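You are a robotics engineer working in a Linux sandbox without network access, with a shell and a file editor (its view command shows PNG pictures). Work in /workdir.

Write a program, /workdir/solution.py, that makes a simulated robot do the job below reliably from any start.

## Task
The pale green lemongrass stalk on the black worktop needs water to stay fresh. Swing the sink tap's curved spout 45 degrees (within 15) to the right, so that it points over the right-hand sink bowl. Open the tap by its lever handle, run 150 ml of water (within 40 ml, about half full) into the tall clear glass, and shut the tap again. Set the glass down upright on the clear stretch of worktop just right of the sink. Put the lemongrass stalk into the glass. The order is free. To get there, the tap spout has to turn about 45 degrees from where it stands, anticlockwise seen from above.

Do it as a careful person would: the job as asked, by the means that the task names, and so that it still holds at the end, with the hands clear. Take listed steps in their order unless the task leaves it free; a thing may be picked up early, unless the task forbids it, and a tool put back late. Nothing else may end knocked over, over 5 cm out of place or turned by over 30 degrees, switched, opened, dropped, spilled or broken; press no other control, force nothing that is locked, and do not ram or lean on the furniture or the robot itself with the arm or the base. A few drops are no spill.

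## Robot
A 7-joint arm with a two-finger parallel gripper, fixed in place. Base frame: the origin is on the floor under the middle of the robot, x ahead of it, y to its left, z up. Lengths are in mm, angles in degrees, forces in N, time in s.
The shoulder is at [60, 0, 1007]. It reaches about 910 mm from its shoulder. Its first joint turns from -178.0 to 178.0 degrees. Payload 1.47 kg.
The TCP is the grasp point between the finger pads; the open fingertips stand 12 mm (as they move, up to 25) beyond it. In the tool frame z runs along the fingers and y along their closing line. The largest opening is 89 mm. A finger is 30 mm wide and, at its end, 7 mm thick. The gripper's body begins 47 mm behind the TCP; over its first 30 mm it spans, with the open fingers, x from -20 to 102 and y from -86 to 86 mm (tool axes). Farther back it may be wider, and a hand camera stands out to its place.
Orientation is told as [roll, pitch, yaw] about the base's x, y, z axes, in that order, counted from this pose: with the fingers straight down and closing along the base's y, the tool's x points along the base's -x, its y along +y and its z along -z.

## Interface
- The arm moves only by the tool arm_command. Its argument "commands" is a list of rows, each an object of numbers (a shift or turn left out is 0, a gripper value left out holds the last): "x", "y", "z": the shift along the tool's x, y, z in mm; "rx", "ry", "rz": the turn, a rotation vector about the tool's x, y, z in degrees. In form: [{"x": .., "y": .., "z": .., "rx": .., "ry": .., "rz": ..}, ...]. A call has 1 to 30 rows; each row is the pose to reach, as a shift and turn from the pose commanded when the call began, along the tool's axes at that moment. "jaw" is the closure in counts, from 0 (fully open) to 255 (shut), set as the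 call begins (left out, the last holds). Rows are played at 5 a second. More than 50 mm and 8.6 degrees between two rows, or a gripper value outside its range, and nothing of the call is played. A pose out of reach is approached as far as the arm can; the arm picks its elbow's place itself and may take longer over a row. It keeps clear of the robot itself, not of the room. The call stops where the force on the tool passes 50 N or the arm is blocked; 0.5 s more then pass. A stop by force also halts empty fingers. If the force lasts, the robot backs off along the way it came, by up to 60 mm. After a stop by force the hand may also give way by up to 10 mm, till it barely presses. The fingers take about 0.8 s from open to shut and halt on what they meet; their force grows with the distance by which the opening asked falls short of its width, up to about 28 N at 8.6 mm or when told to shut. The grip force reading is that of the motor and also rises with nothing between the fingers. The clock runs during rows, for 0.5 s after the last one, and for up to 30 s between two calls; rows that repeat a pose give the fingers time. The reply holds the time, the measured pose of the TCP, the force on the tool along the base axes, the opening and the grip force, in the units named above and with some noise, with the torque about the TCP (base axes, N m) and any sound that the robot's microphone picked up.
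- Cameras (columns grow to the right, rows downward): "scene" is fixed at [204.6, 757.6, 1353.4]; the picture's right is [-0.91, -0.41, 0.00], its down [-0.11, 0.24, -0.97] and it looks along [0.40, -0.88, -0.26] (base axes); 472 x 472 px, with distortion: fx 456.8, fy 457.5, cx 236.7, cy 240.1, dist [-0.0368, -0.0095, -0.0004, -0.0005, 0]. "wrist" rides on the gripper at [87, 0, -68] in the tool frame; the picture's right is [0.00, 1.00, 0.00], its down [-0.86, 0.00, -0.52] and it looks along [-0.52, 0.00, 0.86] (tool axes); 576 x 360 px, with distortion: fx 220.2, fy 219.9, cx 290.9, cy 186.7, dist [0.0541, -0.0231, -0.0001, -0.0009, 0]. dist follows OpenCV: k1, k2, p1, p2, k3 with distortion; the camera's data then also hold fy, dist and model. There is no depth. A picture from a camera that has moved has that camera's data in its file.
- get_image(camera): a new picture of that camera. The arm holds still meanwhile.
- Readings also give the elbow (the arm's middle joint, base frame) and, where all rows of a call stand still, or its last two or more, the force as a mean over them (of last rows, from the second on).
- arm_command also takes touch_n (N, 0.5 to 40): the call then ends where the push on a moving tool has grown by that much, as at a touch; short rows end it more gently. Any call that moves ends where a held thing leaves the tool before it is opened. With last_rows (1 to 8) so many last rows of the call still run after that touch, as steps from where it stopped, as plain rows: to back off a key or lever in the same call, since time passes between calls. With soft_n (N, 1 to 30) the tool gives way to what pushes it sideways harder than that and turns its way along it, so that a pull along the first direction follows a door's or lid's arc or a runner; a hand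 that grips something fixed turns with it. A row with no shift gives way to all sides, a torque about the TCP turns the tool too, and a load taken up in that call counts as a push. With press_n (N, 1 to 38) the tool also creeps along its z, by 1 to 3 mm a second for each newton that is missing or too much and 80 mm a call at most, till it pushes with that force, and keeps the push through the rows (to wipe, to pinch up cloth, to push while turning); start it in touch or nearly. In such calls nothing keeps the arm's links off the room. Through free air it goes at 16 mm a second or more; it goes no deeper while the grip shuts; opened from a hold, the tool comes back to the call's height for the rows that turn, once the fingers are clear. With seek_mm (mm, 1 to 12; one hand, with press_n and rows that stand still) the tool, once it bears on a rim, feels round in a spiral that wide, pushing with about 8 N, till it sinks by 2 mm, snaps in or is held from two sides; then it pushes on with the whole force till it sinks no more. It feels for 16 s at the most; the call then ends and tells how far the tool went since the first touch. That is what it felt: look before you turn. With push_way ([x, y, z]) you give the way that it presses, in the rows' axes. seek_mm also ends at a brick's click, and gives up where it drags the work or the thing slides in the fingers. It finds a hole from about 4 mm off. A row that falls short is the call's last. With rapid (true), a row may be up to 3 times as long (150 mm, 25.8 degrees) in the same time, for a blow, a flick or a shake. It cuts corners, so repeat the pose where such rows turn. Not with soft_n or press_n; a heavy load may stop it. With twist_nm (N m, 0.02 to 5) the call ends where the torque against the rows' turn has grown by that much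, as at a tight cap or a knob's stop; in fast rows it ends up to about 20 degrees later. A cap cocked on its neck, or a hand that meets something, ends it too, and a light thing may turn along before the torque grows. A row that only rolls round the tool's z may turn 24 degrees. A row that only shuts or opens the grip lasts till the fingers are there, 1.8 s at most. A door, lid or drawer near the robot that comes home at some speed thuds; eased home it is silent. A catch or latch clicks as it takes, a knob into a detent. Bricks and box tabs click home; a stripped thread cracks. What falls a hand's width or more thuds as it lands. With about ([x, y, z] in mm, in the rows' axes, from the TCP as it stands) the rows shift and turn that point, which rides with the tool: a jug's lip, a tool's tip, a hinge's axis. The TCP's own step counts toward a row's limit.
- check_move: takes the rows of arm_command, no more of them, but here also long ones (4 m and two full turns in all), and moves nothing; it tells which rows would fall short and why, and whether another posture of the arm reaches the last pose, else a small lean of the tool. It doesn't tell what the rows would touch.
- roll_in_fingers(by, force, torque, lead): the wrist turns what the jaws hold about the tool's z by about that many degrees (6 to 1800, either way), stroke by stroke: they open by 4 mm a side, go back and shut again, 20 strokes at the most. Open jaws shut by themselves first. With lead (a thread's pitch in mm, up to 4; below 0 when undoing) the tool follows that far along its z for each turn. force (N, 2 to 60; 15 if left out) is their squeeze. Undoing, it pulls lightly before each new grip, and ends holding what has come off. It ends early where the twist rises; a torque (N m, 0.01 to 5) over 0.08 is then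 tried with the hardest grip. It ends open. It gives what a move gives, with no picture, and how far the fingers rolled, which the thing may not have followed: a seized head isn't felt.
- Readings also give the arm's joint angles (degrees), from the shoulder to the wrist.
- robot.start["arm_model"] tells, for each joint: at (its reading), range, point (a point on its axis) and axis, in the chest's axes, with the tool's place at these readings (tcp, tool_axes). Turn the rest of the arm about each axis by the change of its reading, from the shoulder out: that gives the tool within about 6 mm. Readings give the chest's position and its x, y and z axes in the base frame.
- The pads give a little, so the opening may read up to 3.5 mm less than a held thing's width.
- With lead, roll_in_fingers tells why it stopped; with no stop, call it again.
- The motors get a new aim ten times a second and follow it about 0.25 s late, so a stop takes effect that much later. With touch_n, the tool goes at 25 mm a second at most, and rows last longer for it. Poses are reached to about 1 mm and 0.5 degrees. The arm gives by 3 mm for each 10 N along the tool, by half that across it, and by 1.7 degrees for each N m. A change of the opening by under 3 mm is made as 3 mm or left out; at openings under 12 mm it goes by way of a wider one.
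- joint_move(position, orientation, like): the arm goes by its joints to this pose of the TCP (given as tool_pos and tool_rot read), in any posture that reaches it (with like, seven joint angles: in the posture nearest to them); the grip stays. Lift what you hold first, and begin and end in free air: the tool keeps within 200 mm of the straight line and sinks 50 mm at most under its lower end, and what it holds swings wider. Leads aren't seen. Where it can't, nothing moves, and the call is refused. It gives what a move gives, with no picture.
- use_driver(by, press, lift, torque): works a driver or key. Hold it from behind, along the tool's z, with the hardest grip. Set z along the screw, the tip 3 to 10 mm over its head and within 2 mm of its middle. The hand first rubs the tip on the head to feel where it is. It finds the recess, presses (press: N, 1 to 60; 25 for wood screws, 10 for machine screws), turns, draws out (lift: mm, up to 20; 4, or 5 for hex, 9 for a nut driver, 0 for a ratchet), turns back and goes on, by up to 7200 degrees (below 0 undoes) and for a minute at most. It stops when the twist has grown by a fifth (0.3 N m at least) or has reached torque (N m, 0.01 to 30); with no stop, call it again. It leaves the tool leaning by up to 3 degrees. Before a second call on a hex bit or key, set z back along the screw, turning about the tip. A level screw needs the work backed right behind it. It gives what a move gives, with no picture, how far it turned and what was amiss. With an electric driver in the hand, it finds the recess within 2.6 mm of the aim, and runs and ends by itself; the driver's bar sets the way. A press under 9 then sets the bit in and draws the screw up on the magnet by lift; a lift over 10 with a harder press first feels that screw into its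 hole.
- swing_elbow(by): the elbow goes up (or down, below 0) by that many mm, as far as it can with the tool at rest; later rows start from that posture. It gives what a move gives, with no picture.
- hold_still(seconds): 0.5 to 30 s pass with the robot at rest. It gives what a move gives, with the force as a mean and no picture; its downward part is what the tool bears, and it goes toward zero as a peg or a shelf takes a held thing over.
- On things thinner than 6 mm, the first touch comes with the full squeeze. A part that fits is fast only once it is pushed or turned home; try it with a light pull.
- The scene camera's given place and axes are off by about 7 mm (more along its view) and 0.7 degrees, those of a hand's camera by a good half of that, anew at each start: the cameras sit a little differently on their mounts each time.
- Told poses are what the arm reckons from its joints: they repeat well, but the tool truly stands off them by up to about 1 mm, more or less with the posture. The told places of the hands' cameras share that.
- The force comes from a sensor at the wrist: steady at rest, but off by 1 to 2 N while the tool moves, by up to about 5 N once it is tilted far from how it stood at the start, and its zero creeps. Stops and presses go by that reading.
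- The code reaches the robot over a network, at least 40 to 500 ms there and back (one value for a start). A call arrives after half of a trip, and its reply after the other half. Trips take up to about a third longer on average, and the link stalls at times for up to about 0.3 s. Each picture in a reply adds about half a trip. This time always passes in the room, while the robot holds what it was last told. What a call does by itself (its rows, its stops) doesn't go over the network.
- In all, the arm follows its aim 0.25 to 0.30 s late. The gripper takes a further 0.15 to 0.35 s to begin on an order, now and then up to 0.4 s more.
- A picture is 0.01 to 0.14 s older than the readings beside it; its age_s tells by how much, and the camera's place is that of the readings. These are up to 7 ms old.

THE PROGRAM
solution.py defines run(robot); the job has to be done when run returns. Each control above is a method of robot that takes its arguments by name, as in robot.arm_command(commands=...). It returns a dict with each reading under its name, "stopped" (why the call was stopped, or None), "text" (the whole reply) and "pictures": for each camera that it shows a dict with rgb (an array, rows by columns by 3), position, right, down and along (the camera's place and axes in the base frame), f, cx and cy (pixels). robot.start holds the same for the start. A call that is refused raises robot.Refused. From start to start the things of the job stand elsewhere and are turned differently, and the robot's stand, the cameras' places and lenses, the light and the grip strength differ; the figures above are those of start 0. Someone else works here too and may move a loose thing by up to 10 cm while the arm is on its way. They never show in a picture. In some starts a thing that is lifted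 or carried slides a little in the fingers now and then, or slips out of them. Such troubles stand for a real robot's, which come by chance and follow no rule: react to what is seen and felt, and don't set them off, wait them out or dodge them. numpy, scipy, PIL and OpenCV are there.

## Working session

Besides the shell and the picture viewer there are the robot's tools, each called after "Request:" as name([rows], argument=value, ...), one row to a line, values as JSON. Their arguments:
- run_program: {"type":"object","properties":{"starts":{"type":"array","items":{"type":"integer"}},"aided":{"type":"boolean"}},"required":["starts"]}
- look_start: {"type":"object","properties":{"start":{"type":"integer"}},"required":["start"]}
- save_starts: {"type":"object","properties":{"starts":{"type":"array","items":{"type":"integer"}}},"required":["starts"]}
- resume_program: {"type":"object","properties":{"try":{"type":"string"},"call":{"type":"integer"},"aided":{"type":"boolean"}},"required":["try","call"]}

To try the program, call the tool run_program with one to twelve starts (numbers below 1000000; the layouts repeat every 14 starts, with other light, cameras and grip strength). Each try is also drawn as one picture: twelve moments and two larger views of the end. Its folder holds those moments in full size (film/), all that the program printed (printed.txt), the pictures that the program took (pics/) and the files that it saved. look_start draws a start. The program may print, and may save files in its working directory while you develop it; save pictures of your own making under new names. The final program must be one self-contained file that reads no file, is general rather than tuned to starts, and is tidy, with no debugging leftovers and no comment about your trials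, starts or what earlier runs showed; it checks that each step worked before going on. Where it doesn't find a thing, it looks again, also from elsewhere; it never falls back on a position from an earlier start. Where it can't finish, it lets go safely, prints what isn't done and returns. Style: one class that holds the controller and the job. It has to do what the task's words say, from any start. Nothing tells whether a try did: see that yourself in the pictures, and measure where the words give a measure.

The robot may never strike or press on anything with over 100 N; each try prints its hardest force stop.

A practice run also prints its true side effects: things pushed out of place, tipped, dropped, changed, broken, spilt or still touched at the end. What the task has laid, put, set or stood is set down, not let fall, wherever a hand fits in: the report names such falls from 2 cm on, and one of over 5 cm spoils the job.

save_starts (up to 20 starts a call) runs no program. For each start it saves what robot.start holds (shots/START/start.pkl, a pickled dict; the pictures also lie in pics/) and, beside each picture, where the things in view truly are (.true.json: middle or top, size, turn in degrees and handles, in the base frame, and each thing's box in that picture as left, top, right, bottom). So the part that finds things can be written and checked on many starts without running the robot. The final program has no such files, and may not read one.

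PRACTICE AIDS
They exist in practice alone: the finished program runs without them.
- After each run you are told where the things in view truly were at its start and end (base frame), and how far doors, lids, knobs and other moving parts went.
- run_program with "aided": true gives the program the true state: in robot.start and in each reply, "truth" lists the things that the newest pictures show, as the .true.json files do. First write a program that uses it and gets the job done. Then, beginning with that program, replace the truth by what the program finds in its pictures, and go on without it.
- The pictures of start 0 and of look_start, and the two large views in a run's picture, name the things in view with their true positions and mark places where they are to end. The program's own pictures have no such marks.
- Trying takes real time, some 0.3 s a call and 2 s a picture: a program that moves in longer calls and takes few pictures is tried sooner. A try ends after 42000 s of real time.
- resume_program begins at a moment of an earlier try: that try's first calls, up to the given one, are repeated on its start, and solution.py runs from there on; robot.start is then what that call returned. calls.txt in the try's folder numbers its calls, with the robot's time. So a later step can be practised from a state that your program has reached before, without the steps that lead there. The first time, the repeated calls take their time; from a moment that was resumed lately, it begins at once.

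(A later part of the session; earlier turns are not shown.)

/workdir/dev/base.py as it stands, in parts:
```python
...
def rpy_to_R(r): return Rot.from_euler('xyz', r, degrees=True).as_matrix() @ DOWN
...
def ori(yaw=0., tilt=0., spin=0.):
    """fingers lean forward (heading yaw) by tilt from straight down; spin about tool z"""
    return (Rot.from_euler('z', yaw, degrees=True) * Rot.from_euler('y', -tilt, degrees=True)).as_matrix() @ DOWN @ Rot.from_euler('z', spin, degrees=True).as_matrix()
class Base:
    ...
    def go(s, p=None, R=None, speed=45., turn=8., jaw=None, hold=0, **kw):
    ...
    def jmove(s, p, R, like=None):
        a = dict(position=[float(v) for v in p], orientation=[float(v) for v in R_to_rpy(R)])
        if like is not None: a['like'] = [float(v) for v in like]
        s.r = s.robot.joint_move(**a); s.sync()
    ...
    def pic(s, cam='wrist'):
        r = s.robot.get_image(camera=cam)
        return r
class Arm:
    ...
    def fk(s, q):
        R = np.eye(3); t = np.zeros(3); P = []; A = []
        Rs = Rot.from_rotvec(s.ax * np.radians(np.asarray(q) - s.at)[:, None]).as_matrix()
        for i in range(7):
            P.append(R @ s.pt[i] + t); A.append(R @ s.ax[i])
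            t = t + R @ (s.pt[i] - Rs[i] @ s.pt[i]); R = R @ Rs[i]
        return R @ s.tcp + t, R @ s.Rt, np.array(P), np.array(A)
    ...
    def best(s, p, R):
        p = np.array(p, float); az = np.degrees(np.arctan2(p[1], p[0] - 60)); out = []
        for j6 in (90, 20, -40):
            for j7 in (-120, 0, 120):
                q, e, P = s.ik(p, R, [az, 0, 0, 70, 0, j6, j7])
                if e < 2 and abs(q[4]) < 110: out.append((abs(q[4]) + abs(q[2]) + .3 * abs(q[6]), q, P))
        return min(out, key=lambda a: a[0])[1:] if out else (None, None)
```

```bash
cd /workdir; cat > dev/mont.py <<'EOF'
import sys, cv2, numpy as np, glob, os
def mont(files, out, cols=3, scale=1.0):
    ims=[cv2.imread(f) for f in files]
    ims=[cv2.resize(i,None,fx=scale,fy=scale,interpolation=cv2.INTER_AREA if scale<1 else cv2.INTER_CUBIC) for i in ims]
    h=max(i.shape[0] for i in ims); w=max(i.shape[1] for i in ims)
    rows=(len(ims)+cols-1)//cols
    M=np.zeros((rows*h,cols*w,3),np.uint8)
    for k,(i,f) in enumerate(zip(ims,files)):
        y,x=k//cols*h,k%cols*w; M[y:y+i.shape[0],x:x+i.shape[1]]=i
        cv2.putText(M,os.path.basename(f)[:-4],(x+3,y+14),0,0.45,(0,255,255),1)
    cv2.imwrite(out,M)
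if __name__=='__main__':
    mont(sys.argv[4:],sys.argv[1],int(sys.argv[2]),float(sys.argv[3]))
EOF
cd runs/004_start0; grep -v "^{" printed.txt | sed 's/contact_force.*joint angles/ja/' | cut -c1-300; python3 ../../dev/mont.py ../../tmp/m.png 3 1 $(ls pics/*wrist.png | tail -n +2)
```

```text
[450, -400, 1150] t: 1.9 | tool_pos: [449.6, -400.2, 1150.1] | tool_rot: [0.1, -0.1, -0.1] | ja: [-47.4, 22.4, 2.4, 57.1, -0.8, 100.6, 134.8] | elbow: [170.0, -116.0, 1258.3]  | stopped: None
[450, -400, 1150] t: 6.5 | tool_pos: [450.3, -400.3, 1149.7] | tool_rot: [0.0, -0.1, 179.9] | ja: [-47.0, 22.6, 2.0, 56.8, -0.8, 100.7, -45.2] | elbow: [171.2, -117.1, 1257.0]  | stopped: None
[600, 50, 1100] t: 8.7 | tool_pos: [599.7, 50.8, 1099.9] | tool_rot: [0.3, 10.1, 179.9] | ja: [4.1, 4.4, 1.9, 92.7, -1.6, 72.8, 6.5] | elbow: [134.0, 7.0, 1295.1]  | stopped: None
[550, 100, 1150] t: 10.8 | tool_pos: [549.2, 100.4, 1150.1] | tool_rot: [0.3, 49.9, -169.9] | ja: [10.4, -27.1, 1.3, 136.5, -2.9, 20.8, 4.1] | elbow: [-26.1, -13.9, 1292.0]  | stopped: None
[640, 130, 1100] t: 13.4 | tool_pos: [640.0, 129.9, 1099.4] | tool_rot: [0.6, 65.2, -154.6] | ja: [1.8, 2.6, -6.7, 120.8, -79.2, -27.2, 64.5] | elbow: [126.0, -4.0, 1296.9]  | stopped: None
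x t: 14.8 | tool_pos: [740.0, 150.3, 1030.4] | tool_rot: [-0.7, 69.9, -140.3] | ja: [-6.9, 35.9, 1.0, 89.4, -82.6, -43.2, 59.6] | elbow: [273.0, -24.8, 1212.9] | joints allow a turn about the tool's z of: [110.0, -240.0]  | stopped: None
x t: 17.3 | tool_pos: [699.8, 188.9, 1030.7] | tool_rot: [0.2, 69.7, -179.8] | ja: [58.5, 25.4, -33.7, 118.1, 44.0, -29.1, -16.5] | elbow: [171.2, 126.0, 1253.0] | joints allow a turn about the tool's z of: [220.0, -340.0]  | stopped: None
x t: 20.2 | tool_pos: [759.4, 121.1, 1030.3] | tool_rot: [-0.2, 54.7, -135.1] | ja: [-54.9, 64.0, 83.4, 95.5, -50.5, 28.0, -16.9] | elbow: [256.0, -188.0, 1129.7] | joints allow a turn about the tool's z of: [250.0, -160.0]  | stopped: None
x t: 23.0 | tool_pos: [619.7, 60.5, 1000.7] | tool_rot: [-0.1, 29.7, -160.0] | ja: [-82.1, 34.3, 95.1, 120.8, -45.2, 38.6, 15.0] | elbow: [134.0, -153.0, 1251.9] | joints allow a turn about the tool's z of: [200.0, -200.0]  | stopped: None
```

View /workdir/tmp/m.png

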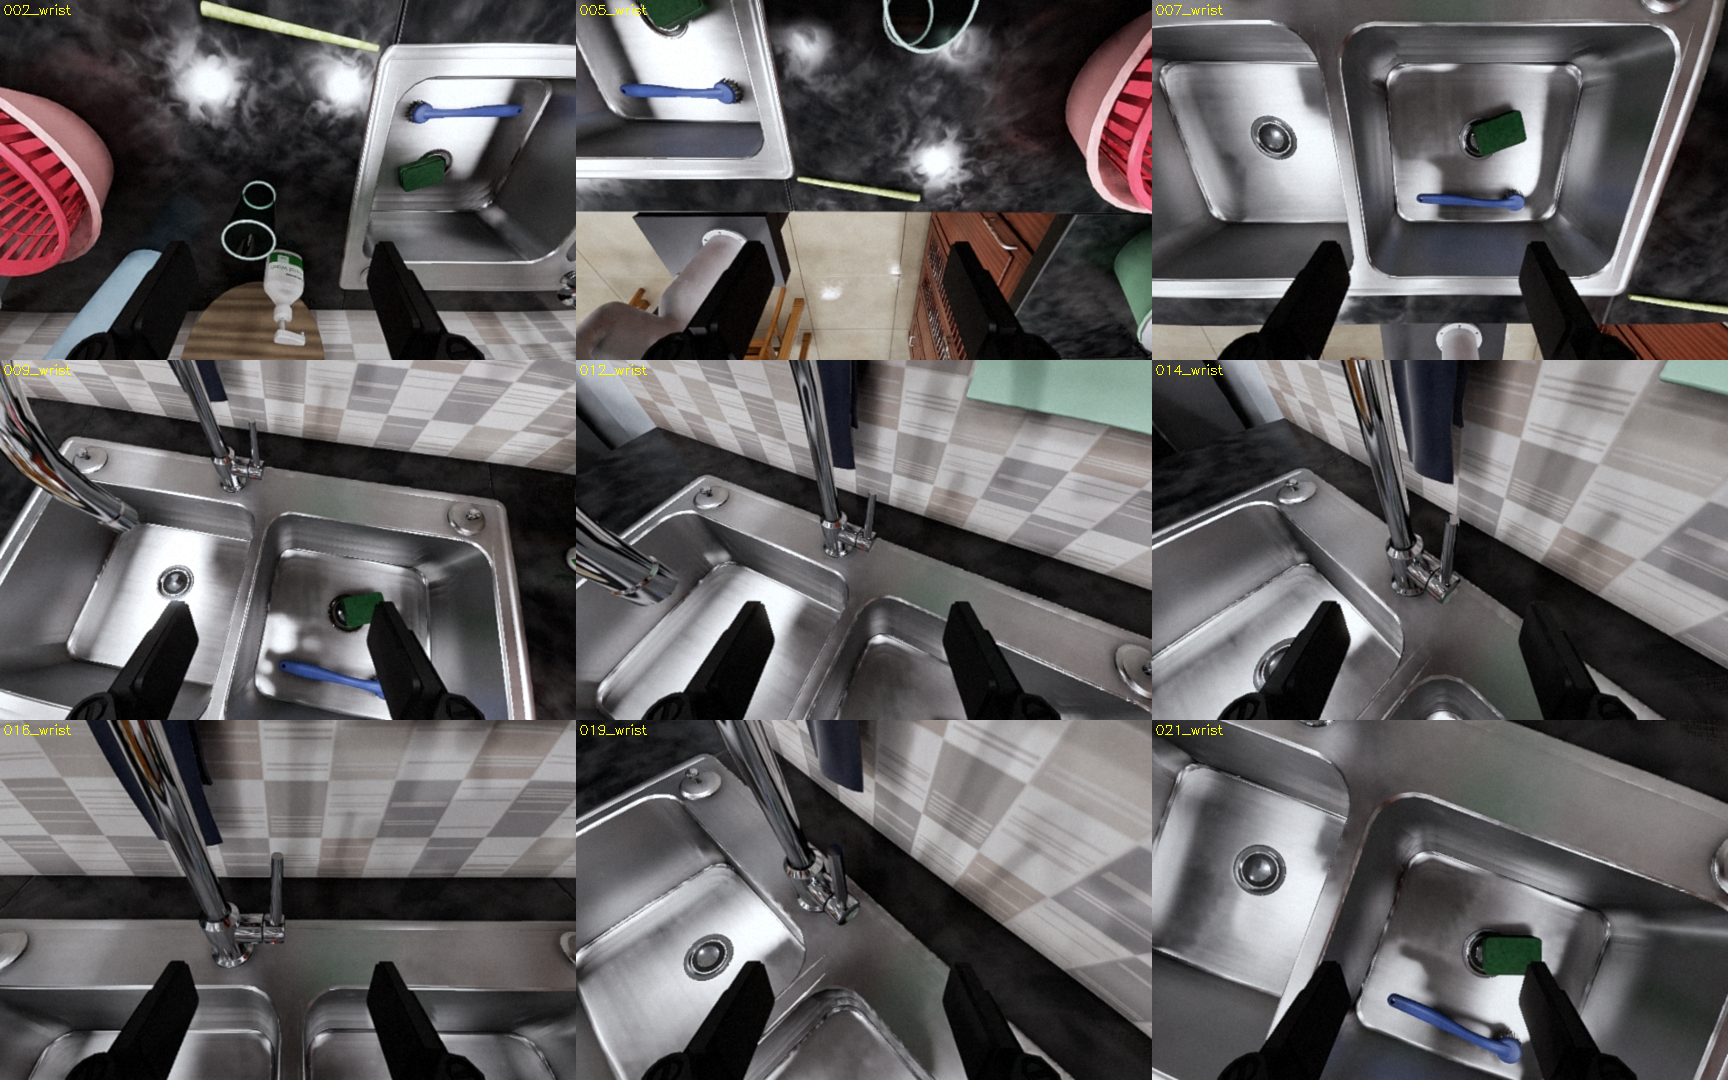

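```bash
cd /workdir; cat > dev/cam.py <<'EOF'
import numpy as np, cv2, json, pickle
class View:
    def __init__(s, d):
        s.rgb = np.asarray(d['rgb']); s.o = np.array(d['position'], float)
        s.A = np.array([d['right'], d['down'], d['along']], float)
        s.K = np.array([[d['f'], 0, d['cx']], [0, d.get('fy', d['f']), d['cy']], [0, 0, 1]], float)
        s.dist = np.array(d.get('dist', np.zeros(5)), float)
    def px(s, P):
        c = (np.asarray(P, float) - s.o) @ s.A.T
        z = np.maximum(c[..., 2], 1e-3); x = c[..., 0] / z; y = c[..., 1] / z
        r2 = x * x + y * y; k1, k2, p1, p2, k3 = s.dist
        g = 1 + r2 * (k1 + r2 * (k2 + r2 * k3))
        u = s.K[0, 0] * (x * g + 2 * p1 * x * y + p2 * (r2 + 2 * x * x)) + s.K[0, 2]
        v = s.K[1, 1] * (y * g + p1 * (r2 + 2 * y * y) + 2 * p2 * x * y) + s.K[1, 2]
        bad = (c[..., 2] < 5) | (r2 > 2.6)
        return np.stack([np.where(bad, -1e4, u), np.where(bad, -1e4, v)], -1)
    def ray(s, uv):
        n = cv2.undistortPointsIter(np.asarray(uv, float).reshape(-1, 1, 2), s.K, s.dist, None, None, (3, 40, 1e-8))[:, 0]
        return np.c_[n, np.ones(len(n))] @ s.A
    def on(s, uv, z, axis=2):
        d = s.ray(uv); return s.o + d * ((z - s.o[axis]) / d[:, axis])[:, None]
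    def ortho(s, x0, x1, y0, y1, z, step=1.):
        X, Y = np.meshgrid(np.arange(x1, x0, -step), np.arange(y1, y0, -step), indexing='ij')
        uv = s.px(np.stack([X, Y, np.full_like(X, z, dtype=float)], -1)).astype(np.float32)
        return cv2.remap(s.rgb, uv[..., 0], uv[..., 1], cv2.INTER_CUBIC)
def load(path):
    d = json.load(open(path[:-4] + '.json')); d['rgb'] = cv2.imread(path)[..., ::-1].copy(); return View(d)
def grid(im, x0, x1, y0, y1, step, g=50):
    im = im.copy()
    for x in range(int(np.ceil(x0 / g) * g), x1, g):
        r = int((x1 - x) / step); im[r:r+1, ::4] = (255, 0, 0); cv2.putText(im, str(x), (0, r), 0, .35, (255, 255, 0))
    for y in range(int(np.ceil(y0 / g) * g), y1, g):
        c = int((y1 - y) / step); im[::4, c:c+1] = (255, 0, 0); cv2.putText(im, str(y), (c, 10), 0, .35, (255, 255, 0))
    return im
def save(p, im): cv2.imwrite(p, im[..., ::-1])
EOF
python3 - <<'EOF'
import sys; sys.path.insert(0,'dev')
from cam import *
v=load('runs/004_start0/pics/007_wrist.png'); w=load('runs/004_start0/pics/009_wrist.png'); u=load('runs/004_start0/pics/021_wrist.png')
B=(300,940,-330,470)
a=grid(v.ortho(*B,872),*B,1); b=grid(v.ortho(*B,700),*B,1); c=grid(w.ortho(*B,872),*B,1); d=grid(u.ortho(*B,700),*B,1)
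save('tmp/m.png',np.vstack([np.hstack([a,b]),np.hstack([c,d])]))
EOF
```

```text
(no output)
```

View /workdir/tmp/m.png

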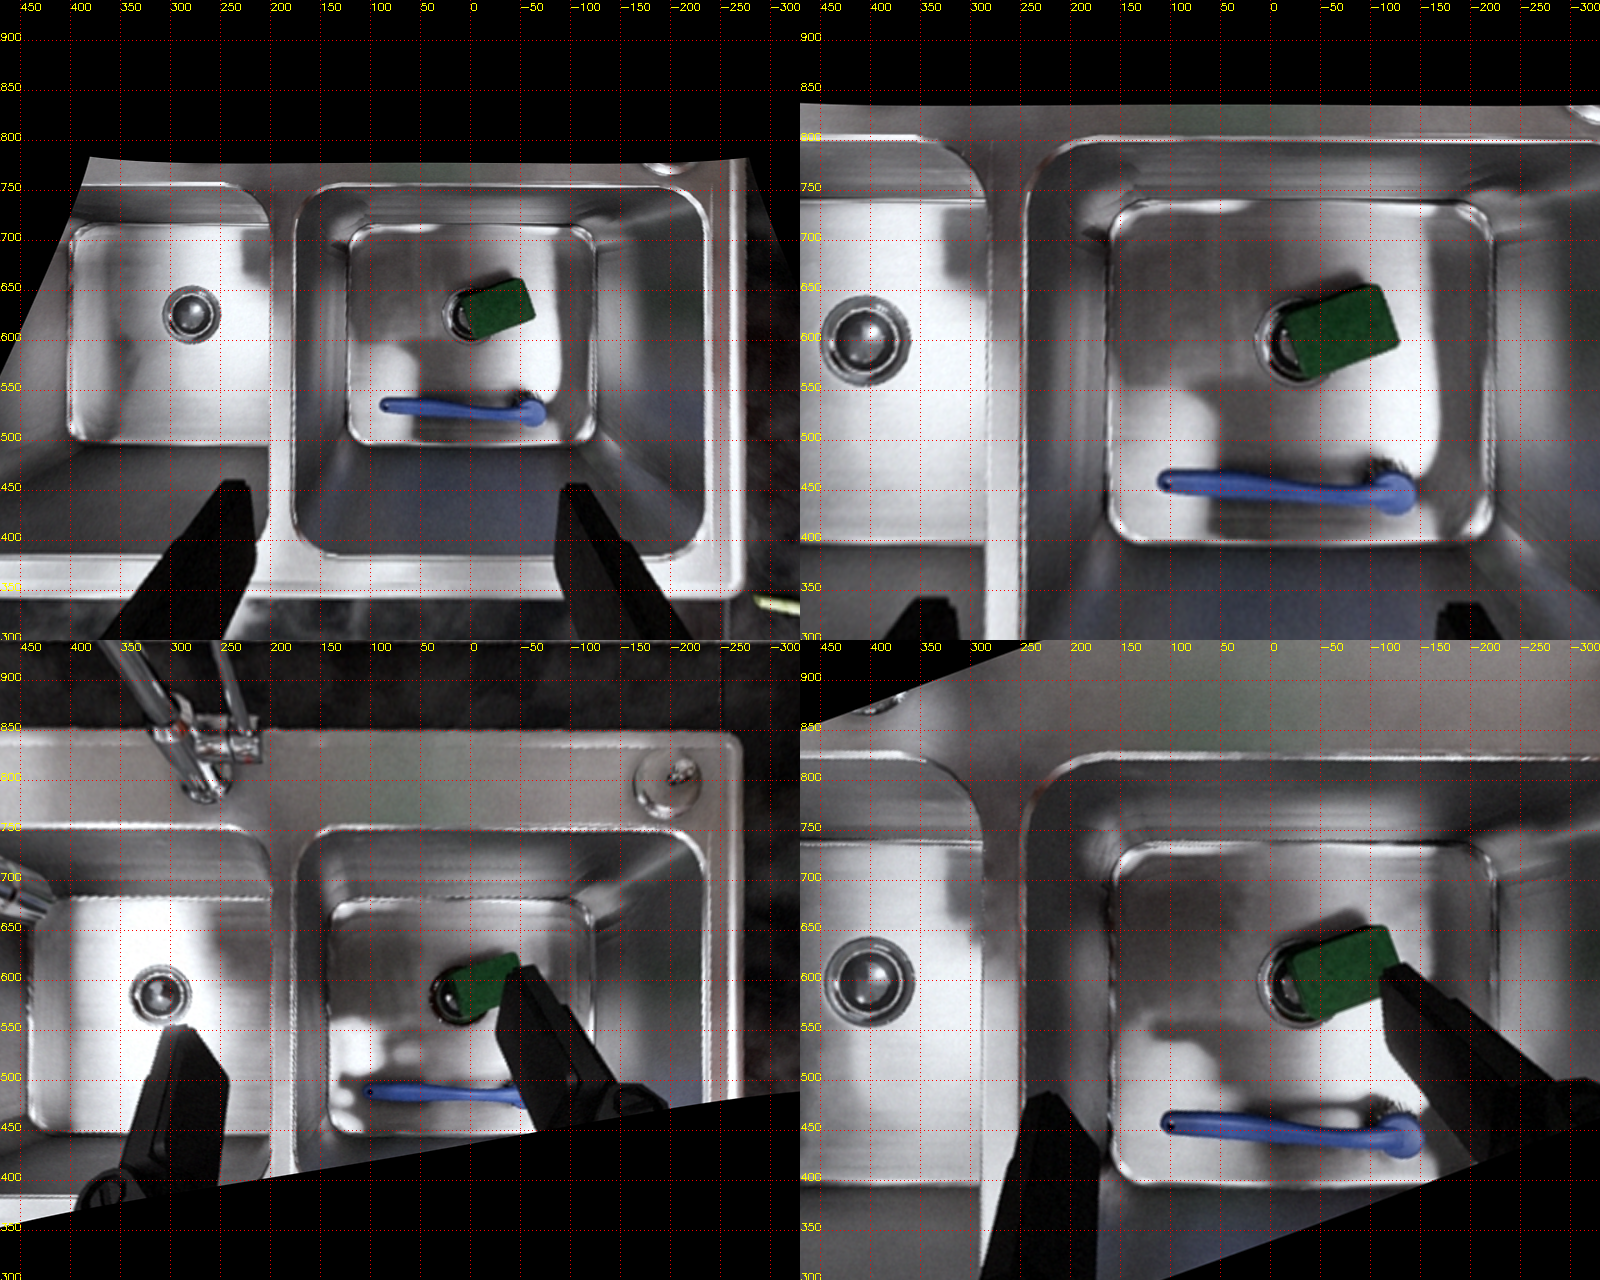

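```bash
cd /workdir; cat > dev/e1.py <<'EOF'
def run(robot):
    b = Base(robot); a = Arm(robot.start); seen = {}
    def J(p, R):
        q, P = a.best(p, R); b.jmove(p, R, q)
    p=[385,360,1150]
    J(p, ori(24.3,0,0)); b.pic('scene')
    b.go(p, ori(114.3,0,0)); b.pic('scene')
    for j in (50,128,215,255):
        b.go(jaw=j,hold=4); print(j,b.r['gripper_width'],b.r['grasp_force']); b.pic('scene')
    for j in (0,20,40,60,100,150,200,210,220,230,240,0):
        b.go(jaw=j,hold=4); print(j,b.r['gripper_width'],b.r['grasp_force'],b.r['t'])
    for i in range(8):
        r=robot.hold_still(seconds=1.5); print(r['text'].replace('\n',' | ')[:260])
EOF
cat dev/base.py dev/e1.py > solution.py
```

```text
(no output)
```

Request:
run_program(starts=[0], aided=true)

```text
start 0: the program ran to its end; ended at 61 s after 32 calls; force stops 0; side effects: none; picture: runs/005_start0/film.png
truly, at the start (base frame, mm): tap spout middle [732.0, 262.0, 1142.0], turned to 0.0 degrees (shut 0.0, open 60.0); tall glass middle [577.0, -453.0, 933.0], turned 16.0 degrees; worktop beside the sink top [500.0, -470.0, 870.0], turned -90.0 degrees; lemongrass stalk middle [335.0, -392.0, 877.0], turned 79.0 degrees
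truly, at the end (base frame, mm): tap spout middle [732.0, 262.0, 1142.0], turned to 0.0 degrees (shut 0.0, open 60.0)
truly, parts that move: tap spout turns from 0 (shut) to 60 (open) degrees: 0 at the start, 0 to 0 on the way, 0 at the end
50 72.1 0.0
128 43.9 0.2
215 13.9 0.1
255 0.0 22.6
0 88.7 0.0 23.3
20 81.6 0.1 25.3
40 74.8 0.0 27.3
60 67.7 0.1 29.4
100 53.7 0.0 31.4
150 36.7 0.0 33.4
200 18.7 0.1 35.4
210 15.6 0.0 37.0
220 11.6 0.0 38.7
230 8.5 0.0 40.3
240 5.4 0.0 41.9
0 88.4 0.1 44.5
t: 46.6 | tool_pos: [385.1, 359.8, 1149.8] | tool_rot: [0.0, 0.0, 88.8] | contact_force: [0.1, -0.2, 0.1] | mean force: [0.07, -0.29, -0.03] | ft_torque: [0.03, 0.02, 0.0] | gripper_width: 88.4 | grasp_force: 0.2 | joint angles: [9.3, 75.3, 141.2, 74.7, -85.6,
t: 48.7 | tool_pos: [385.1, 359.8, 1149.9] | tool_rot: [0.0, 0.0, 88.8] | contact_force: [0.1, -0.2, -0.2] | mean force: [0.07, -0.29, -0.06] | ft_torque: [0.04, 0.01, -0.01] | gripper_width: 88.4 | grasp_force: 0.1 | joint angles: [9.3, 75.3, 141.2, 74.7, -85
t: 50.8 | tool_pos: [385.1, 359.8, 1149.8] | tool_rot: [0.0, 0.0, 88.8] | contact_force: [-0.1, -0.2, -0.2] | mean force: [0.07, -0.28, -0.05] | ft_torque: [0.04, -0.01, 0.0] | gripper_width: 88.4 | grasp_force: 0.0 | joint angles: [9.3, 75.3, 141.2, 74.7, -85
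t: 52.8 | tool_pos: [385.1, 359.8, 1149.9] | tool_rot: [0.0, 0.0, 88.8] | contact_force: [0.0, -0.3, -0.1] | mean force: [0.09, -0.29, -0.06] | ft_torque: [0.05, 0.0, 0.0] | gripper_width: 88.4 | grasp_force: 0.1 | joint angles: [9.3, 75.3, 141.2, 74.7, -85.6,
t: 54.9 | tool_pos: [385.1, 359.8, 1149.8] | tool_rot: [0.0, 0.0, 88.8] | contact_force: [0.2, -0.5, 0.0] | mean force: [0.1, -0.29, -0.03] | ft_torque: [0.07, 0.03, 0.0] | gripper_width: 88.4 | grasp_force: 0.1 | joint angles: [9.3, 75.3, 141.2, 74.7, -85.6, 
t: 57.0 | tool_pos: [385.1, 359.8, 1149.8] | tool_rot: [0.0, 0.0, 88.8] | contact_force: [0.2, -0.4, 0.1] | mean force: [0.13, -0.31, -0.01] | ft_torque: [0.06, 0.04, 0.0] | gripper_width: 88.4 | grasp_force: 0.0 | joint angles: [9.3, 75.3, 141.2, 74.7, -85.6,
t: 59.0 | tool_pos: [385.1, 359.8, 1149.8] | tool_rot: [0.0, 0.0, 88.8] | contact_force: [0.0, -0.3, 0.1] | mean force: [0.12, -0.31, -0.02] | ft_torque: [0.05, 0.0, 0.0] | gripper_width: 88.4 | grasp_force: 0.1 | joint angles: [9.3, 75.3, 141.2, 74.7, -85.6, 
t: 61.1 | tool_pos: [385.1, 359.8, 1149.8] | tool_rot: [0.0, 0.0, 88.8] | contact_force: [0.1, -0.3, 0.0] | mean force: [0.12, -0.28, -0.05] | ft_torque: [0.05, 0.02, 0.0] | gripper_width: 88.4 | grasp_force: 0.1 | joint angles: [9.3, 75.3, 141.2, 74.7, -85.6,
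```

```bash
cd /workdir; ls runs/005_start0/pics | grep png; python3 - <<'EOF'
import sys,glob; sys.path.insert(0,'dev')
from cam import *
fs=sorted(glob.glob('runs/005_start0/pics/*scene.png'))[1:]
out=[]
p=np.array([385,360,1150.]); h=np.array([0.9112,0.4119,0])
for f in [fs[0],fs[1],fs[3],fs[4]]:
    v=load(f)
    Z,U=np.meshgrid(np.arange(190,-40,-.5),np.arange(-120,120,.5),indexing='ij')
    P=p+U[...,None]*(-h)+Z[...,None]*np.array([0,0,1.])
    uv=v.px(P).astype(np.float32); im=cv2.remap(v.rgb,uv[...,0],uv[...,1],cv2.INTER_CUBIC)
    im=(255*(im/255.)**0.6).astype(np.uint8)
    for k in range(-100,120,20): im[::6,(k+120)*2]=(255,0,0); cv2.putText(im,str(k),((k+120)*2,10),0,.3,(255,255,0))
    for k in range(-20,190,20): im[(190-k)*2,::6]=(255,0,0); cv2.putText(im,str(k),(0,(190-k)*2),0,.3,(255,255,0))
    out.append(im)
save('tmp/m.png',np.vstack([np.hstack(out[:2]),np.hstack(out[2:])]))
EOF
```

```text
000_scene.png
000_wrist.png
003_scene.png
005_scene.png
007_scene.png
009_scene.png
011_scene.png
013_scene.png
```

View /workdir/tmp/m.png

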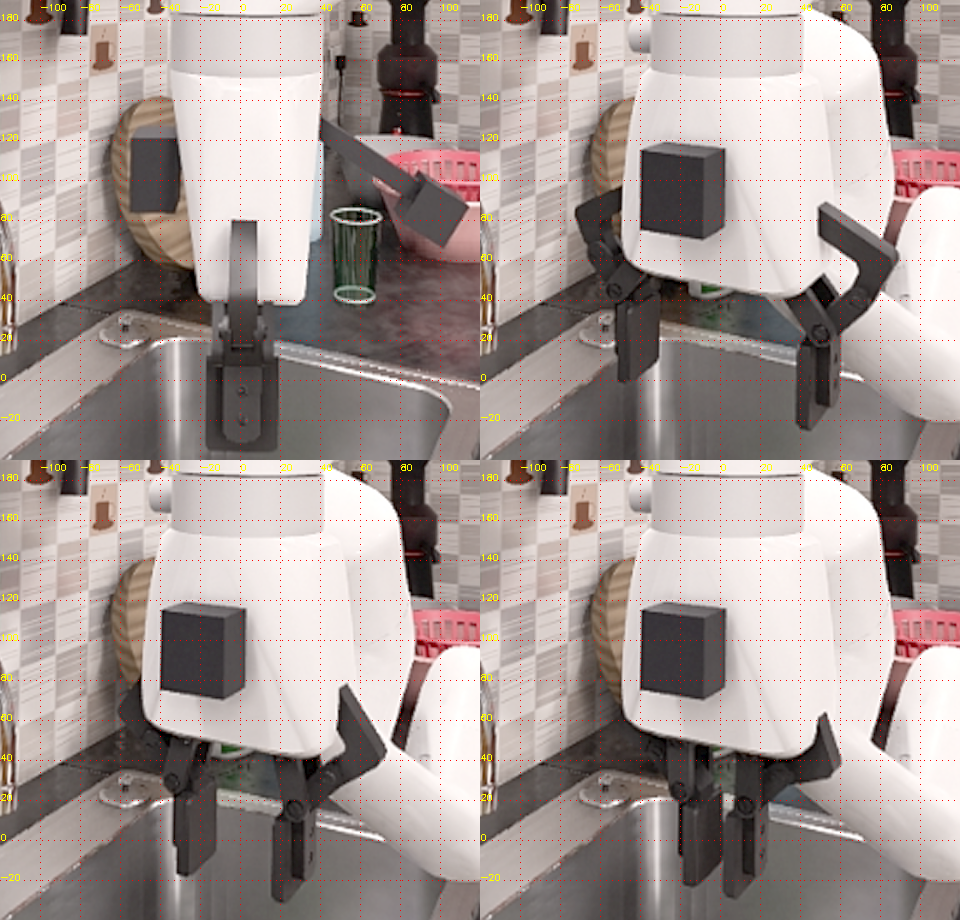

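```bash
cd /workdir; cat > dev/t1.py <<'EOF'
exec(open('dev/base.py').read())
np.set_printoptions(precision=1,suppress=True,linewidth=150)
st=pickle.load(open('shots/0/start.pkl','rb'))
a=Arm(st)
def follow(q,p1,R1,L=300,lam=1e-4,bias=0):
    q=np.array(q,float); p0,R0,_,_=a.fk(q); w=Rot.from_matrix(R0.T@R1).as_rotvec()
    for s in np.linspace(0,1,40)[1:]:
        p=p0+(np.array(p1)-p0)*s; R=R0@Rot.from_rotvec(w*s).as_matrix()
        for k in range(3):
            t,Rq,P,A=a.fk(q)
            e=np.r_[(p-t)/L,Rot.from_matrix(R@Rq.T).as_rotvec()]
            J=np.vstack([np.cross(A,t-P).T/L,A.T])
            q=q+np.degrees(J.T@np.linalg.solve(J@J.T+lam*np.eye(6),e))
    return q
data=[([1.8, 2.6, -6.7, 120.8, -79.2, -27.2, 64.5],[740,150,1030], ori(40,70,180),[-6.9, 35.9, 1.0, 89.4, -82.6, -43.2, 59.6]),
([-6.9, 35.9, 1.0, 89.4, -82.6, -43.2, 59.6],[700,190,1030], ori(0,70,180),[58.5, 25.4, -33.7, 118.1, 44.0, -29.1, -16.5]),
([58.5, 25.4, -33.7, 118.1, 44.0, -29.1, -16.5],[760,120,1030], ori(45,55,180),[-54.9, 64.0, 83.4, 95.5, -50.5, 28.0, -16.9]),
([-54.9, 64.0, 83.4, 95.5, -50.5, 28.0, -16.9],[620,60,1000], ori(20,30,180),[-82.1, 34.3, 95.1, 120.8, -45.2, 38.6, 15.0]),
([-40.8, -16.6, 13.5, 84.2, 4.1, 111.9, 153.6],[400,-100,1200],ori(),[-39.2, -19.2, 16.7, 96.4, 5.5, 102.1, 157.7]),
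([-39.2, -19.2, 16.7, 96.4, 5.5, 102.1, 157.7],[450,-400,1150],ori(),[-47.7, 22.6, 3.1, 56.6, -1.2, 100.8, 134.9])]
for q0,p,R,q1 in data: print(follow(q0,p,R),np.array(q1))
for i in range(14):
    s=pickle.load(open(f'shots/{i}/start.pkl','rb')); w=s['pictures']['wrist']; R=rpy_to_R(s['tool_rot'])
    print(i,s['tool_pos'],s['tool_rot'],s['joint angles'],s['chest position'][2],R.T@(w['position']-s['tool_pos']),(R.T@w['along'])*100,w['f'])
EOF
python3 dev/t1.py
```

```text
[ -2.4  35.8  -5.1  89.8 -79.8 -45.3  59.4] [ -6.9  35.9   1.   89.4 -82.6 -43.2  59.6]
[ 60.4  26.1 -36.2 118.5  42.2 -29.  -13.7] [ 58.5  25.4 -33.7 118.1  44.  -29.1 -16.5]
[-54.9  63.5  82.9  95.6 -49.5  27.1 -17.6] [-54.9  64.   83.4  95.5 -50.5  28.  -16.9]
[-82.1  34.5  95.  120.9 -45.9  38.3  15.5] [-82.1  34.3  95.1 120.8 -45.2  38.6  15. ]
[-39.3 -19.2  16.8  96.4   5.6 102.  157.7] [-39.2 -19.2  16.7  96.4   5.5 102.1 157.7]
[-49.2  22.5   5.4  57.   -2.1 100.6 135.4] [-47.7  22.6   3.1  56.6  -1.2 100.8 134.9]
0 [371.1, -124.7, 1255.0] [0.0, 0.0, 0.1] [-40.8, -16.6, 13.5, 84.2, 4.1, 111.9, 153.6] 1006.8 [ 87.1  -0.3 -68. ] [-51.8   0.   85.6] 220.2
1 [262.8, -183.7, 1294.3] [0.1, 0.0, 0.0] [-34.2, -21.3, -4.7, 80.4, -1.9, 120.8, 140.4] 1006.9 [ 86.1  -0.4 -68.1] [-51.9   0.1  85.5] 220.2
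2 [390.7, -67.9, 1215.5] [0.0, 0.0, 0.0] [-98.5, -42.4, 44.2, 92.4, 31.8, 116.9, 132.9] 1007.0 [ 86.4   0.8 -68.3] [-51.7  -0.1  85.6] 220.2
3 [318.4, -35.6, 1270.4] [0.0, 0.0, -0.1] [89.3, -49.0, -31.7, 85.3, -33.4, 134.0, -137.3] 1007.0 [ 86.6  -0.6 -68.4] [-51.7  -0.   85.6] 220.2
4 [316.2, 261.6, 1215.9] [0.1, -0.1, 0.0] [45.3, -14.6, 0.3, 90.5, 0.1, 104.1, -134.5] 1007.0 [ 86.    0.3 -68.3] [-51.7  -0.1  85.6] 220.2
5 [418.3, -182.9, 1215.9] [0.0, 0.0, 0.0] [-47.3, -8.2, 17.5, 83.7, 2.5, 104.0, 150.7] 1006.9 [ 87.2   0.4 -68.2] [-51.8  -0.2  85.5] 220.2
6 [328.8, -184.7, 1258.1] [0.0, 0.0, -0.1] [-34.0, -17.2, -0.3, 84.8, -0.1, 112.5, 145.7] 1007.0 [ 87.   -0.3 -68.1] [-51.7   0.2  85.6] 220.2
7 [305.8, 95.6, 1301.0] [0.0, 0.0, 0.0] [69.0, -26.1, -24.9, 78.7, -13.0, 124.6, -141.1] 1006.9 [ 86.9   0.7 -68.3] [-51.5  -0.1  85.7] 220.2
8 [361.9, -279.1, 1215.4] [0.0, 0.1, 0.0] [-21.6, -6.3, -18.9, 81.9, -2.1, 104.1, 139.1] 1007.1 [ 88.    0.6 -67.1] [-51.7  -0.1  85.6] 220.2
9 [215.2, -237.2, 1270.7] [0.1, 0.0, 0.1] [-54.3, -22.9, -1.5, 86.8, -0.6, 116.1, 123.9] 1006.9 [ 86.6   0.4 -68.3] [-51.7  -0.2  85.6] 220.2
10 [320.1, -6.4, 1272.9] [0.0, 0.0, 0.0] [91.5, -46.7, -32.1, 85.1, -31.6, 132.3, -134.2] 1006.9 [ 85.8   0.1 -68.5] [-51.6   0.1  85.7] 220.2
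11 [388.0, 252.2, 1215.3] [0.0, 0.0, 0.0] [37.7, -5.4, -0.2, 81.3, 0.0, 104.1, -142.4] 1007.2 [ 86.7  -0.5 -68.4] [-51.7   0.   85.6] 220.2
12 [320.4, -5.3, 1316.3] [0.0, 0.0, 0.0] [91.0, -36.7, -34.9, 70.7, -29.9, 136.7, -140.9] 1007.0 [ 86.4   0.3 -68.2] [-51.9  -0.1  85.5] 220.2
13 [291.7, -133.2, 1290.1] [0.1, 0.1, -0.1] [-38.9, -22.9, 5.1, 82.5, 2.4, 120.5, 147.1] 1007.0 [ 86.1   0.3 -68.4] [-51.7  -0.   85.6] 220.2
```

```bash
cd /workdir; python3 - <<'EOF'
import sys,glob; sys.path.insert(0,'dev')
from cam import *
exec(open('dev/base.py').read())
np.set_printoptions(precision=3,suppress=True,linewidth=150)
out=[]
for i in range(14):
    s=pickle.load(open(f'shots/{i}/start.pkl','rb')); w=s['pictures']['wrist']; R=rpy_to_R(s['tool_rot'])
    print(i,w['f'],w['fy'],w['cx'],w['cy'],w['dist'],w['model'], s['pictures']['scene']['model'],s['gripper_width'])
    v=View(w); im=cv2.resize((255*(v.rgb/255.)**0.5).astype(np.uint8),None,fx=2,fy=2,interpolation=cv2.INTER_CUBIC)
    for sy in (-1,1):
        pts=np.array([[15,44.4*sy,-28],[15,44.4*sy,12],[-15,44.4*sy,12],[-15,44.4*sy,-28],[15,44.4*sy,12],[15,51.4*sy,12]])
        for u in v.px(pts@R.T+s['tool_pos']): cv2.circle(im,(int(u[0]*2+.5),int(u[1]*2+.5)),2,(255,0,0),-1)
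    out.append(im[400:,240:940])
save('tmp/m.png',np.vstack([np.hstack([out[a],out[b]]) for a,b in((0,1),(2,8),(5,11))]))
EOF
```

```text
0 220.2 219.9 290.9 186.7 [ 0.054 -0.023 -0.    -0.001  0.   ] radial radial 88.7
1 220.2 219.9 290.9 186.7 [ 0.054 -0.023 -0.    -0.001  0.   ] radial radial 88.9
2 220.2 219.9 290.9 186.7 [ 0.054 -0.023 -0.    -0.001  0.   ] radial radial 88.8
3 220.2 219.9 290.9 186.7 [ 0.054 -0.023 -0.    -0.001  0.   ] radial radial 88.7
4 220.2 219.9 290.9 186.7 [ 0.054 -0.023 -0.    -0.001  0.   ] radial radial 88.7
5 220.2 219.9 290.9 186.7 [ 0.054 -0.023 -0.    -0.001  0.   ] radial radial 88.8
6 220.2 219.9 290.9 186.7 [ 0.054 -0.023 -0.    -0.001  0.   ] radial radial 88.8
7 220.2 219.9 290.9 186.7 [ 0.054 -0.023 -0.    -0.001  0.   ] radial radial 88.8
8 220.2 219.9 290.9 186.7 [ 0.054 -0.023 -0.    -0.001  0.   ] radial radial 88.7
9 220.2 219.9 290.9 186.7 [ 0.054 -0.023 -0.    -0.001  0.   ] radial radial 88.7
10 220.2 219.9 290.9 186.7 [ 0.054 -0.023 -0.    -0.001  0.   ] radial radial 89.0
11 220.2 219.9 290.9 186.7 [ 0.054 -0.023 -0.    -0.001  0.   ] radial radial 88.8
12 220.2 219.9 290.9 186.7 [ 0.054 -0.023 -0.    -0.001  0.   ] radial radial 88.9
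13 220.2 219.9 290.9 186.7 [ 0.054 -0.023 -0.    -0.001  0.   ] radial radial 88.7
```

View /workdir/tmp/m.png

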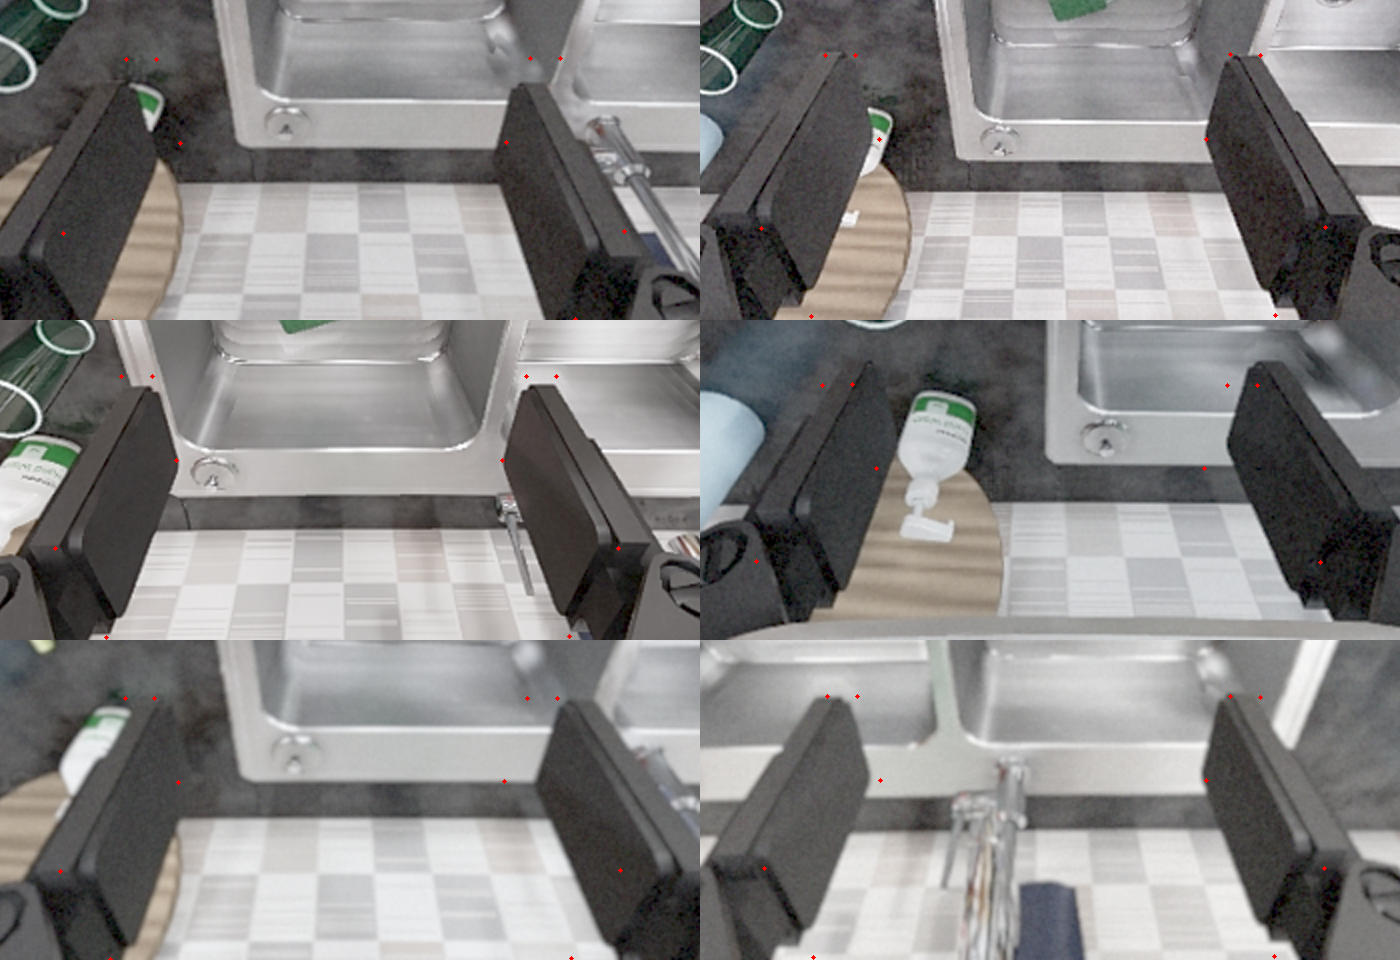

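```bash
cd /workdir; cat > dev/e1.py <<'EOF'
def jaw(w): return int(round(np.clip((88.8 - w) / 0.351, 0, 255)))
def run(robot):
    b = Base(robot); a = Arm(robot.start); T = {t['name']: t for t in robot.start['truth']}
    def J(p, R):
        q, P = a.best(p, R); b.jmove(p, R, q); st('J')
    def st(tag):
        r = b.r; print(tag, r['t'], r['tool_pos'], r['contact_force'], r['gripper_width'], r['grasp_force'], r['joint angles'], [l for l in r['text'].split('\n') if l.split(':')[0] not in ('t','tool_pos','tool_rot','contact_force','ft_torque','gripper_width','grasp_force','joint angles','elbow','chest position','chest axes',"joints allow a turn about the tool's z of")])
    def weigh():
        b.r = robot.hold_still(seconds=1.5); st('W')
    P = np.array(T['tap spout']['pivot']); P[2] = 0
    def tip(th, z): return P + [-190 * np.cos(np.radians(th)), -190 * np.sin(np.radians(th)), z]
    J(tip(0, 1110) + [-90, -10, 30], ori(15, 65, 180)); b.pic()
    b.go(tip(0, 1110), jaw=0, speed=20); st('at'); b.pic()
    b.go(jaw=jaw(34), hold=3); st('cage')
    for th in range(5, 51, 5):
        b.go(tip(th, 1110), ori(15 + th * .3, 65, 180), speed=10); st(f'sp{th}')
    b.pic(); b.go(jaw=0, hold=3)
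    b.go(b.p - 100 * b.R[:, 2]); st('back'); print(b.pic()['truth'][0])
    G = np.array(T['tall glass']['centre']); G[2] = 995
    h = np.degrees(np.arctan2(G[1], G[0] - 60))
    J(G + [0, 0, 90], ori(h, 25, 180)); b.pic(); weigh()
    b.go(G + [0, 0, -15], speed=20); st('down'); b.pic()
    b.go(jaw=255, hold=5); st('grip'); b.pic()
    b.go(G + [0, 0, 90], speed=15); weigh(); b.pic()
    S = tip(50, 0) + [-7, -9, 0]
    b.go([S[0] - 130, S[1] - 130, 1060], ori(45, 25, 180), speed=30, turn=4); st('over'); weigh()
    b.go([S[0] - 80, S[1] - 80, 900], speed=25); st('in')
    b.go([S[0], S[1], 850], speed=20); st('under'); b.pic(); b.pic('scene')
    b.go([S[0], S[1], 800], speed=3, touch_n=3); st('touch')
    b.go(jaw=0, hold=5); st('open'); b.pic()
    b.go(b.p + [0, 0, 50], speed=15); st('up'); print([t for t in b.pic()['truth'] if 'glass' in t['name']])
    b.go([S[0] - 80, S[1] - 80, 930], speed=25); st('in'); b.pic()
    b.go([S[0] - 130, S[1] - 130, 1060]); st('over')
EOF
cat dev/base.py dev/e1.py > solution.py
```

```text
(no output)
```

Request:
run_program(starts=[0], aided=true)

```text
start 0: the program ran to its end; ended at 58 s after 43 calls; force stops 0; side effects: none; picture: runs/006_start0/film.png
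truly, at the start (base frame, mm): tap spout middle [732.0, 262.0, 1142.0], turned to 0.0 degrees (shut 0.0, open 60.0); tall glass middle [577.0, -453.0, 933.0], turned 16.0 degrees; worktop beside the sink top [500.0, -470.0, 870.0], turned -90.0 degrees; lemongrass stalk middle [335.0, -392.0, 877.0], turned 79.0 degrees
truly, at the end (base frame, mm): tap spout middle [758.0, 204.0, 1142.0], turned to 48.2 degrees (shut 0.0, open 60.0); tall glass middle [683.0, 109.0, 763.0], turned 102.0 degrees; worktop beside the sink top [500.0, -470.0, 870.0], turned -90.0 degrees; lemongrass stalk middle [335.0, -392.0, 877.0], turned 79.0 degrees; dish brush middle [470.0, -20.0, 720.0], turned -90.0 degrees; sink sponge middle [620.0, -70.0, 716.0]; plug middle [804.0, -200.0, 886.0], turned -90.0 degrees; tap lever middle [810.0, 202.0, 942.0], turned to 0.0 degrees (shut 0.0, open 40.0); chopping board middle [928.0, 20.0, 1257.0], turned -90.0 degrees; soap dispenser pump middle [753.0, -401.0, 1028.0], slid to -0.0 (shut 0.0, open 13.0)
truly, parts that move: tap spout turns from 0 (shut) to 60 (open) degrees: 0 at the start, 0 to 48.2 on the way, 48.2 at the end; tap lever turns from 0 (shut) to 40 (open) degrees: 0 at the start, 0 to 0 on the way, 0 at the end; soap dispenser pump slides from 0 (shut) to 13 (open) mm: -0 at the start, -0 to -0 on the way, -0 at the end
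0], 'now': 48.2, 'shut_open': [0.0, 60.0]}
J 24.5 [576.7, -452.6, 1085.6] [0.2, -0.2, 0.1] 88.7 0.0 [-40.4, 23.0, -1.1, 76.4, 0.3, 55.5, -0.3] []
W 26.7 [576.8, -452.6, 1085.5] [0.3, 0.0, 0.1] 88.7 0.2 [-40.4, 23.0, -1.0, 76.4, 0.3, 55.5, -0.2] ['mean force: [0.27, -0.16, 0.09]']
down 28.5 [577.5, -452.8, 979.2] [0.0, -0.2, -0.5] 88.7 0.1 [-39.9, 25.1, -1.5, 90.7, 0.6, 39.0, -0.4] []
grip 31.1 [577.5, -452.9, 979.0] [0.0, -0.3, -0.2] 69.7 27.9 [-40.0, 25.2, -1.4, 90.7, 0.6, 39.0, -0.4] ['mean force: [-0.13, -0.23, -0.19]']
W 35.5 [577.4, -452.9, 1084.6] [0.0, -0.6, -2.5] 69.7 27.8 [-39.6, 23.2, -2.0, 76.3, 0.7, 55.4, -0.4] ['mean force: [-0.07, -0.38, -2.39]']
over 40.6 [552.3, -22.1, 1061.7] [0.3, -0.1, -2.3] 69.7 27.7 [-24.5, -9.3, 12.6, 117.0, 26.6, 60.4, -67.8] []
W 42.7 [552.4, -22.4, 1061.5] [0.4, 0.2, -2.4] 69.7 27.5 [-24.6, -9.2, 12.6, 116.9, 26.6, 60.4, -67.8] ['mean force: [0.53, -0.07, -2.51]']
in 44.7 [602.1, 28.9, 901.7] [0.3, -0.1, -2.2] 69.7 28.0 [-18.3, 9.1, 17.4, 124.0, 29.1, 32.9, -69.1] []
under 46.9 [682.9, 108.5, 851.5] [0.2, 0.0, -2.7] 69.7 26.9 [-10.4, 28.7, 19.2, 107.6, 15.6, 26.3, -52.8] []
STOP t: 51.1 | tool_pos: [682.4, 108.4, 809.3] | tool_rot: [0.0, 25.2, -135.1] | contact_force: [0.3, 0.0, -2.2] | ft_torque: [0.02, 0.02, 0.01] | gripper_width: 69.7 | grasp_force: 27.6 | joint angles: [-10.2, 33.6, 19.4, 108.1, 15.6, 21.1, -54.3] | elbow: [262.9, -19.0, 1224.1] | joints allow a turn about the tool's z of: [260.0, -170.0]  | stopped: stopped in row 17: the force on the tool changed by as much as was asked; the commanded pose now lies on the row's line, as far along as the tool got
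touch 51.1 [682.4, 108.4, 809.3] [0.3, 0.0, -2.2] 69.7 27.6 [-10.2, 33.6, 19.4, 108.1, 15.6, 21.1, -54.3] ["stopped in row 17: the force on the tool changed by as much as was asked; the commanded pose now lies on the row's line, as far along as the tool got"]
open 53.4 [682.5, 108.4, 809.3] [0.7, -0.3, -0.3] 88.7 0.1 [-10.2, 33.6, 19.4, 108.1, 15.6, 21.1, -54.3] ['mean force: [0.49, -0.12, -0.67]']
up 54.9 [682.8, 107.8, 858.7] [0.6, -0.4, -0.5] 88.7 0.1 [-10.6, 28.0, 19.3, 107.4, 15.3, 27.2, -52.3] []
[{'name': 'tall glass', 'centre': [683.0, 109.0, 763.0], 'size': [72.0, 72.0, 125.0], 'yaw': 102.0, 'tilt': 0, 'foot_top_z': [700.0, 825.0]}]
in 56.8 [601.0, 27.2, 929.5] [0.3, -0.5, -0.6] 88.7 0.0 [-23.5, 6.4, 21.9, 122.7, 27.0, 36.8, -66.7] []
over 58.4 [550.7, -23.0, 1059.2] [1.0, -0.2, -0.6] 88.7 0.1 [-27.8, -9.6, 15.5, 117.6, 27.4, 60.2, -68.5] []
```

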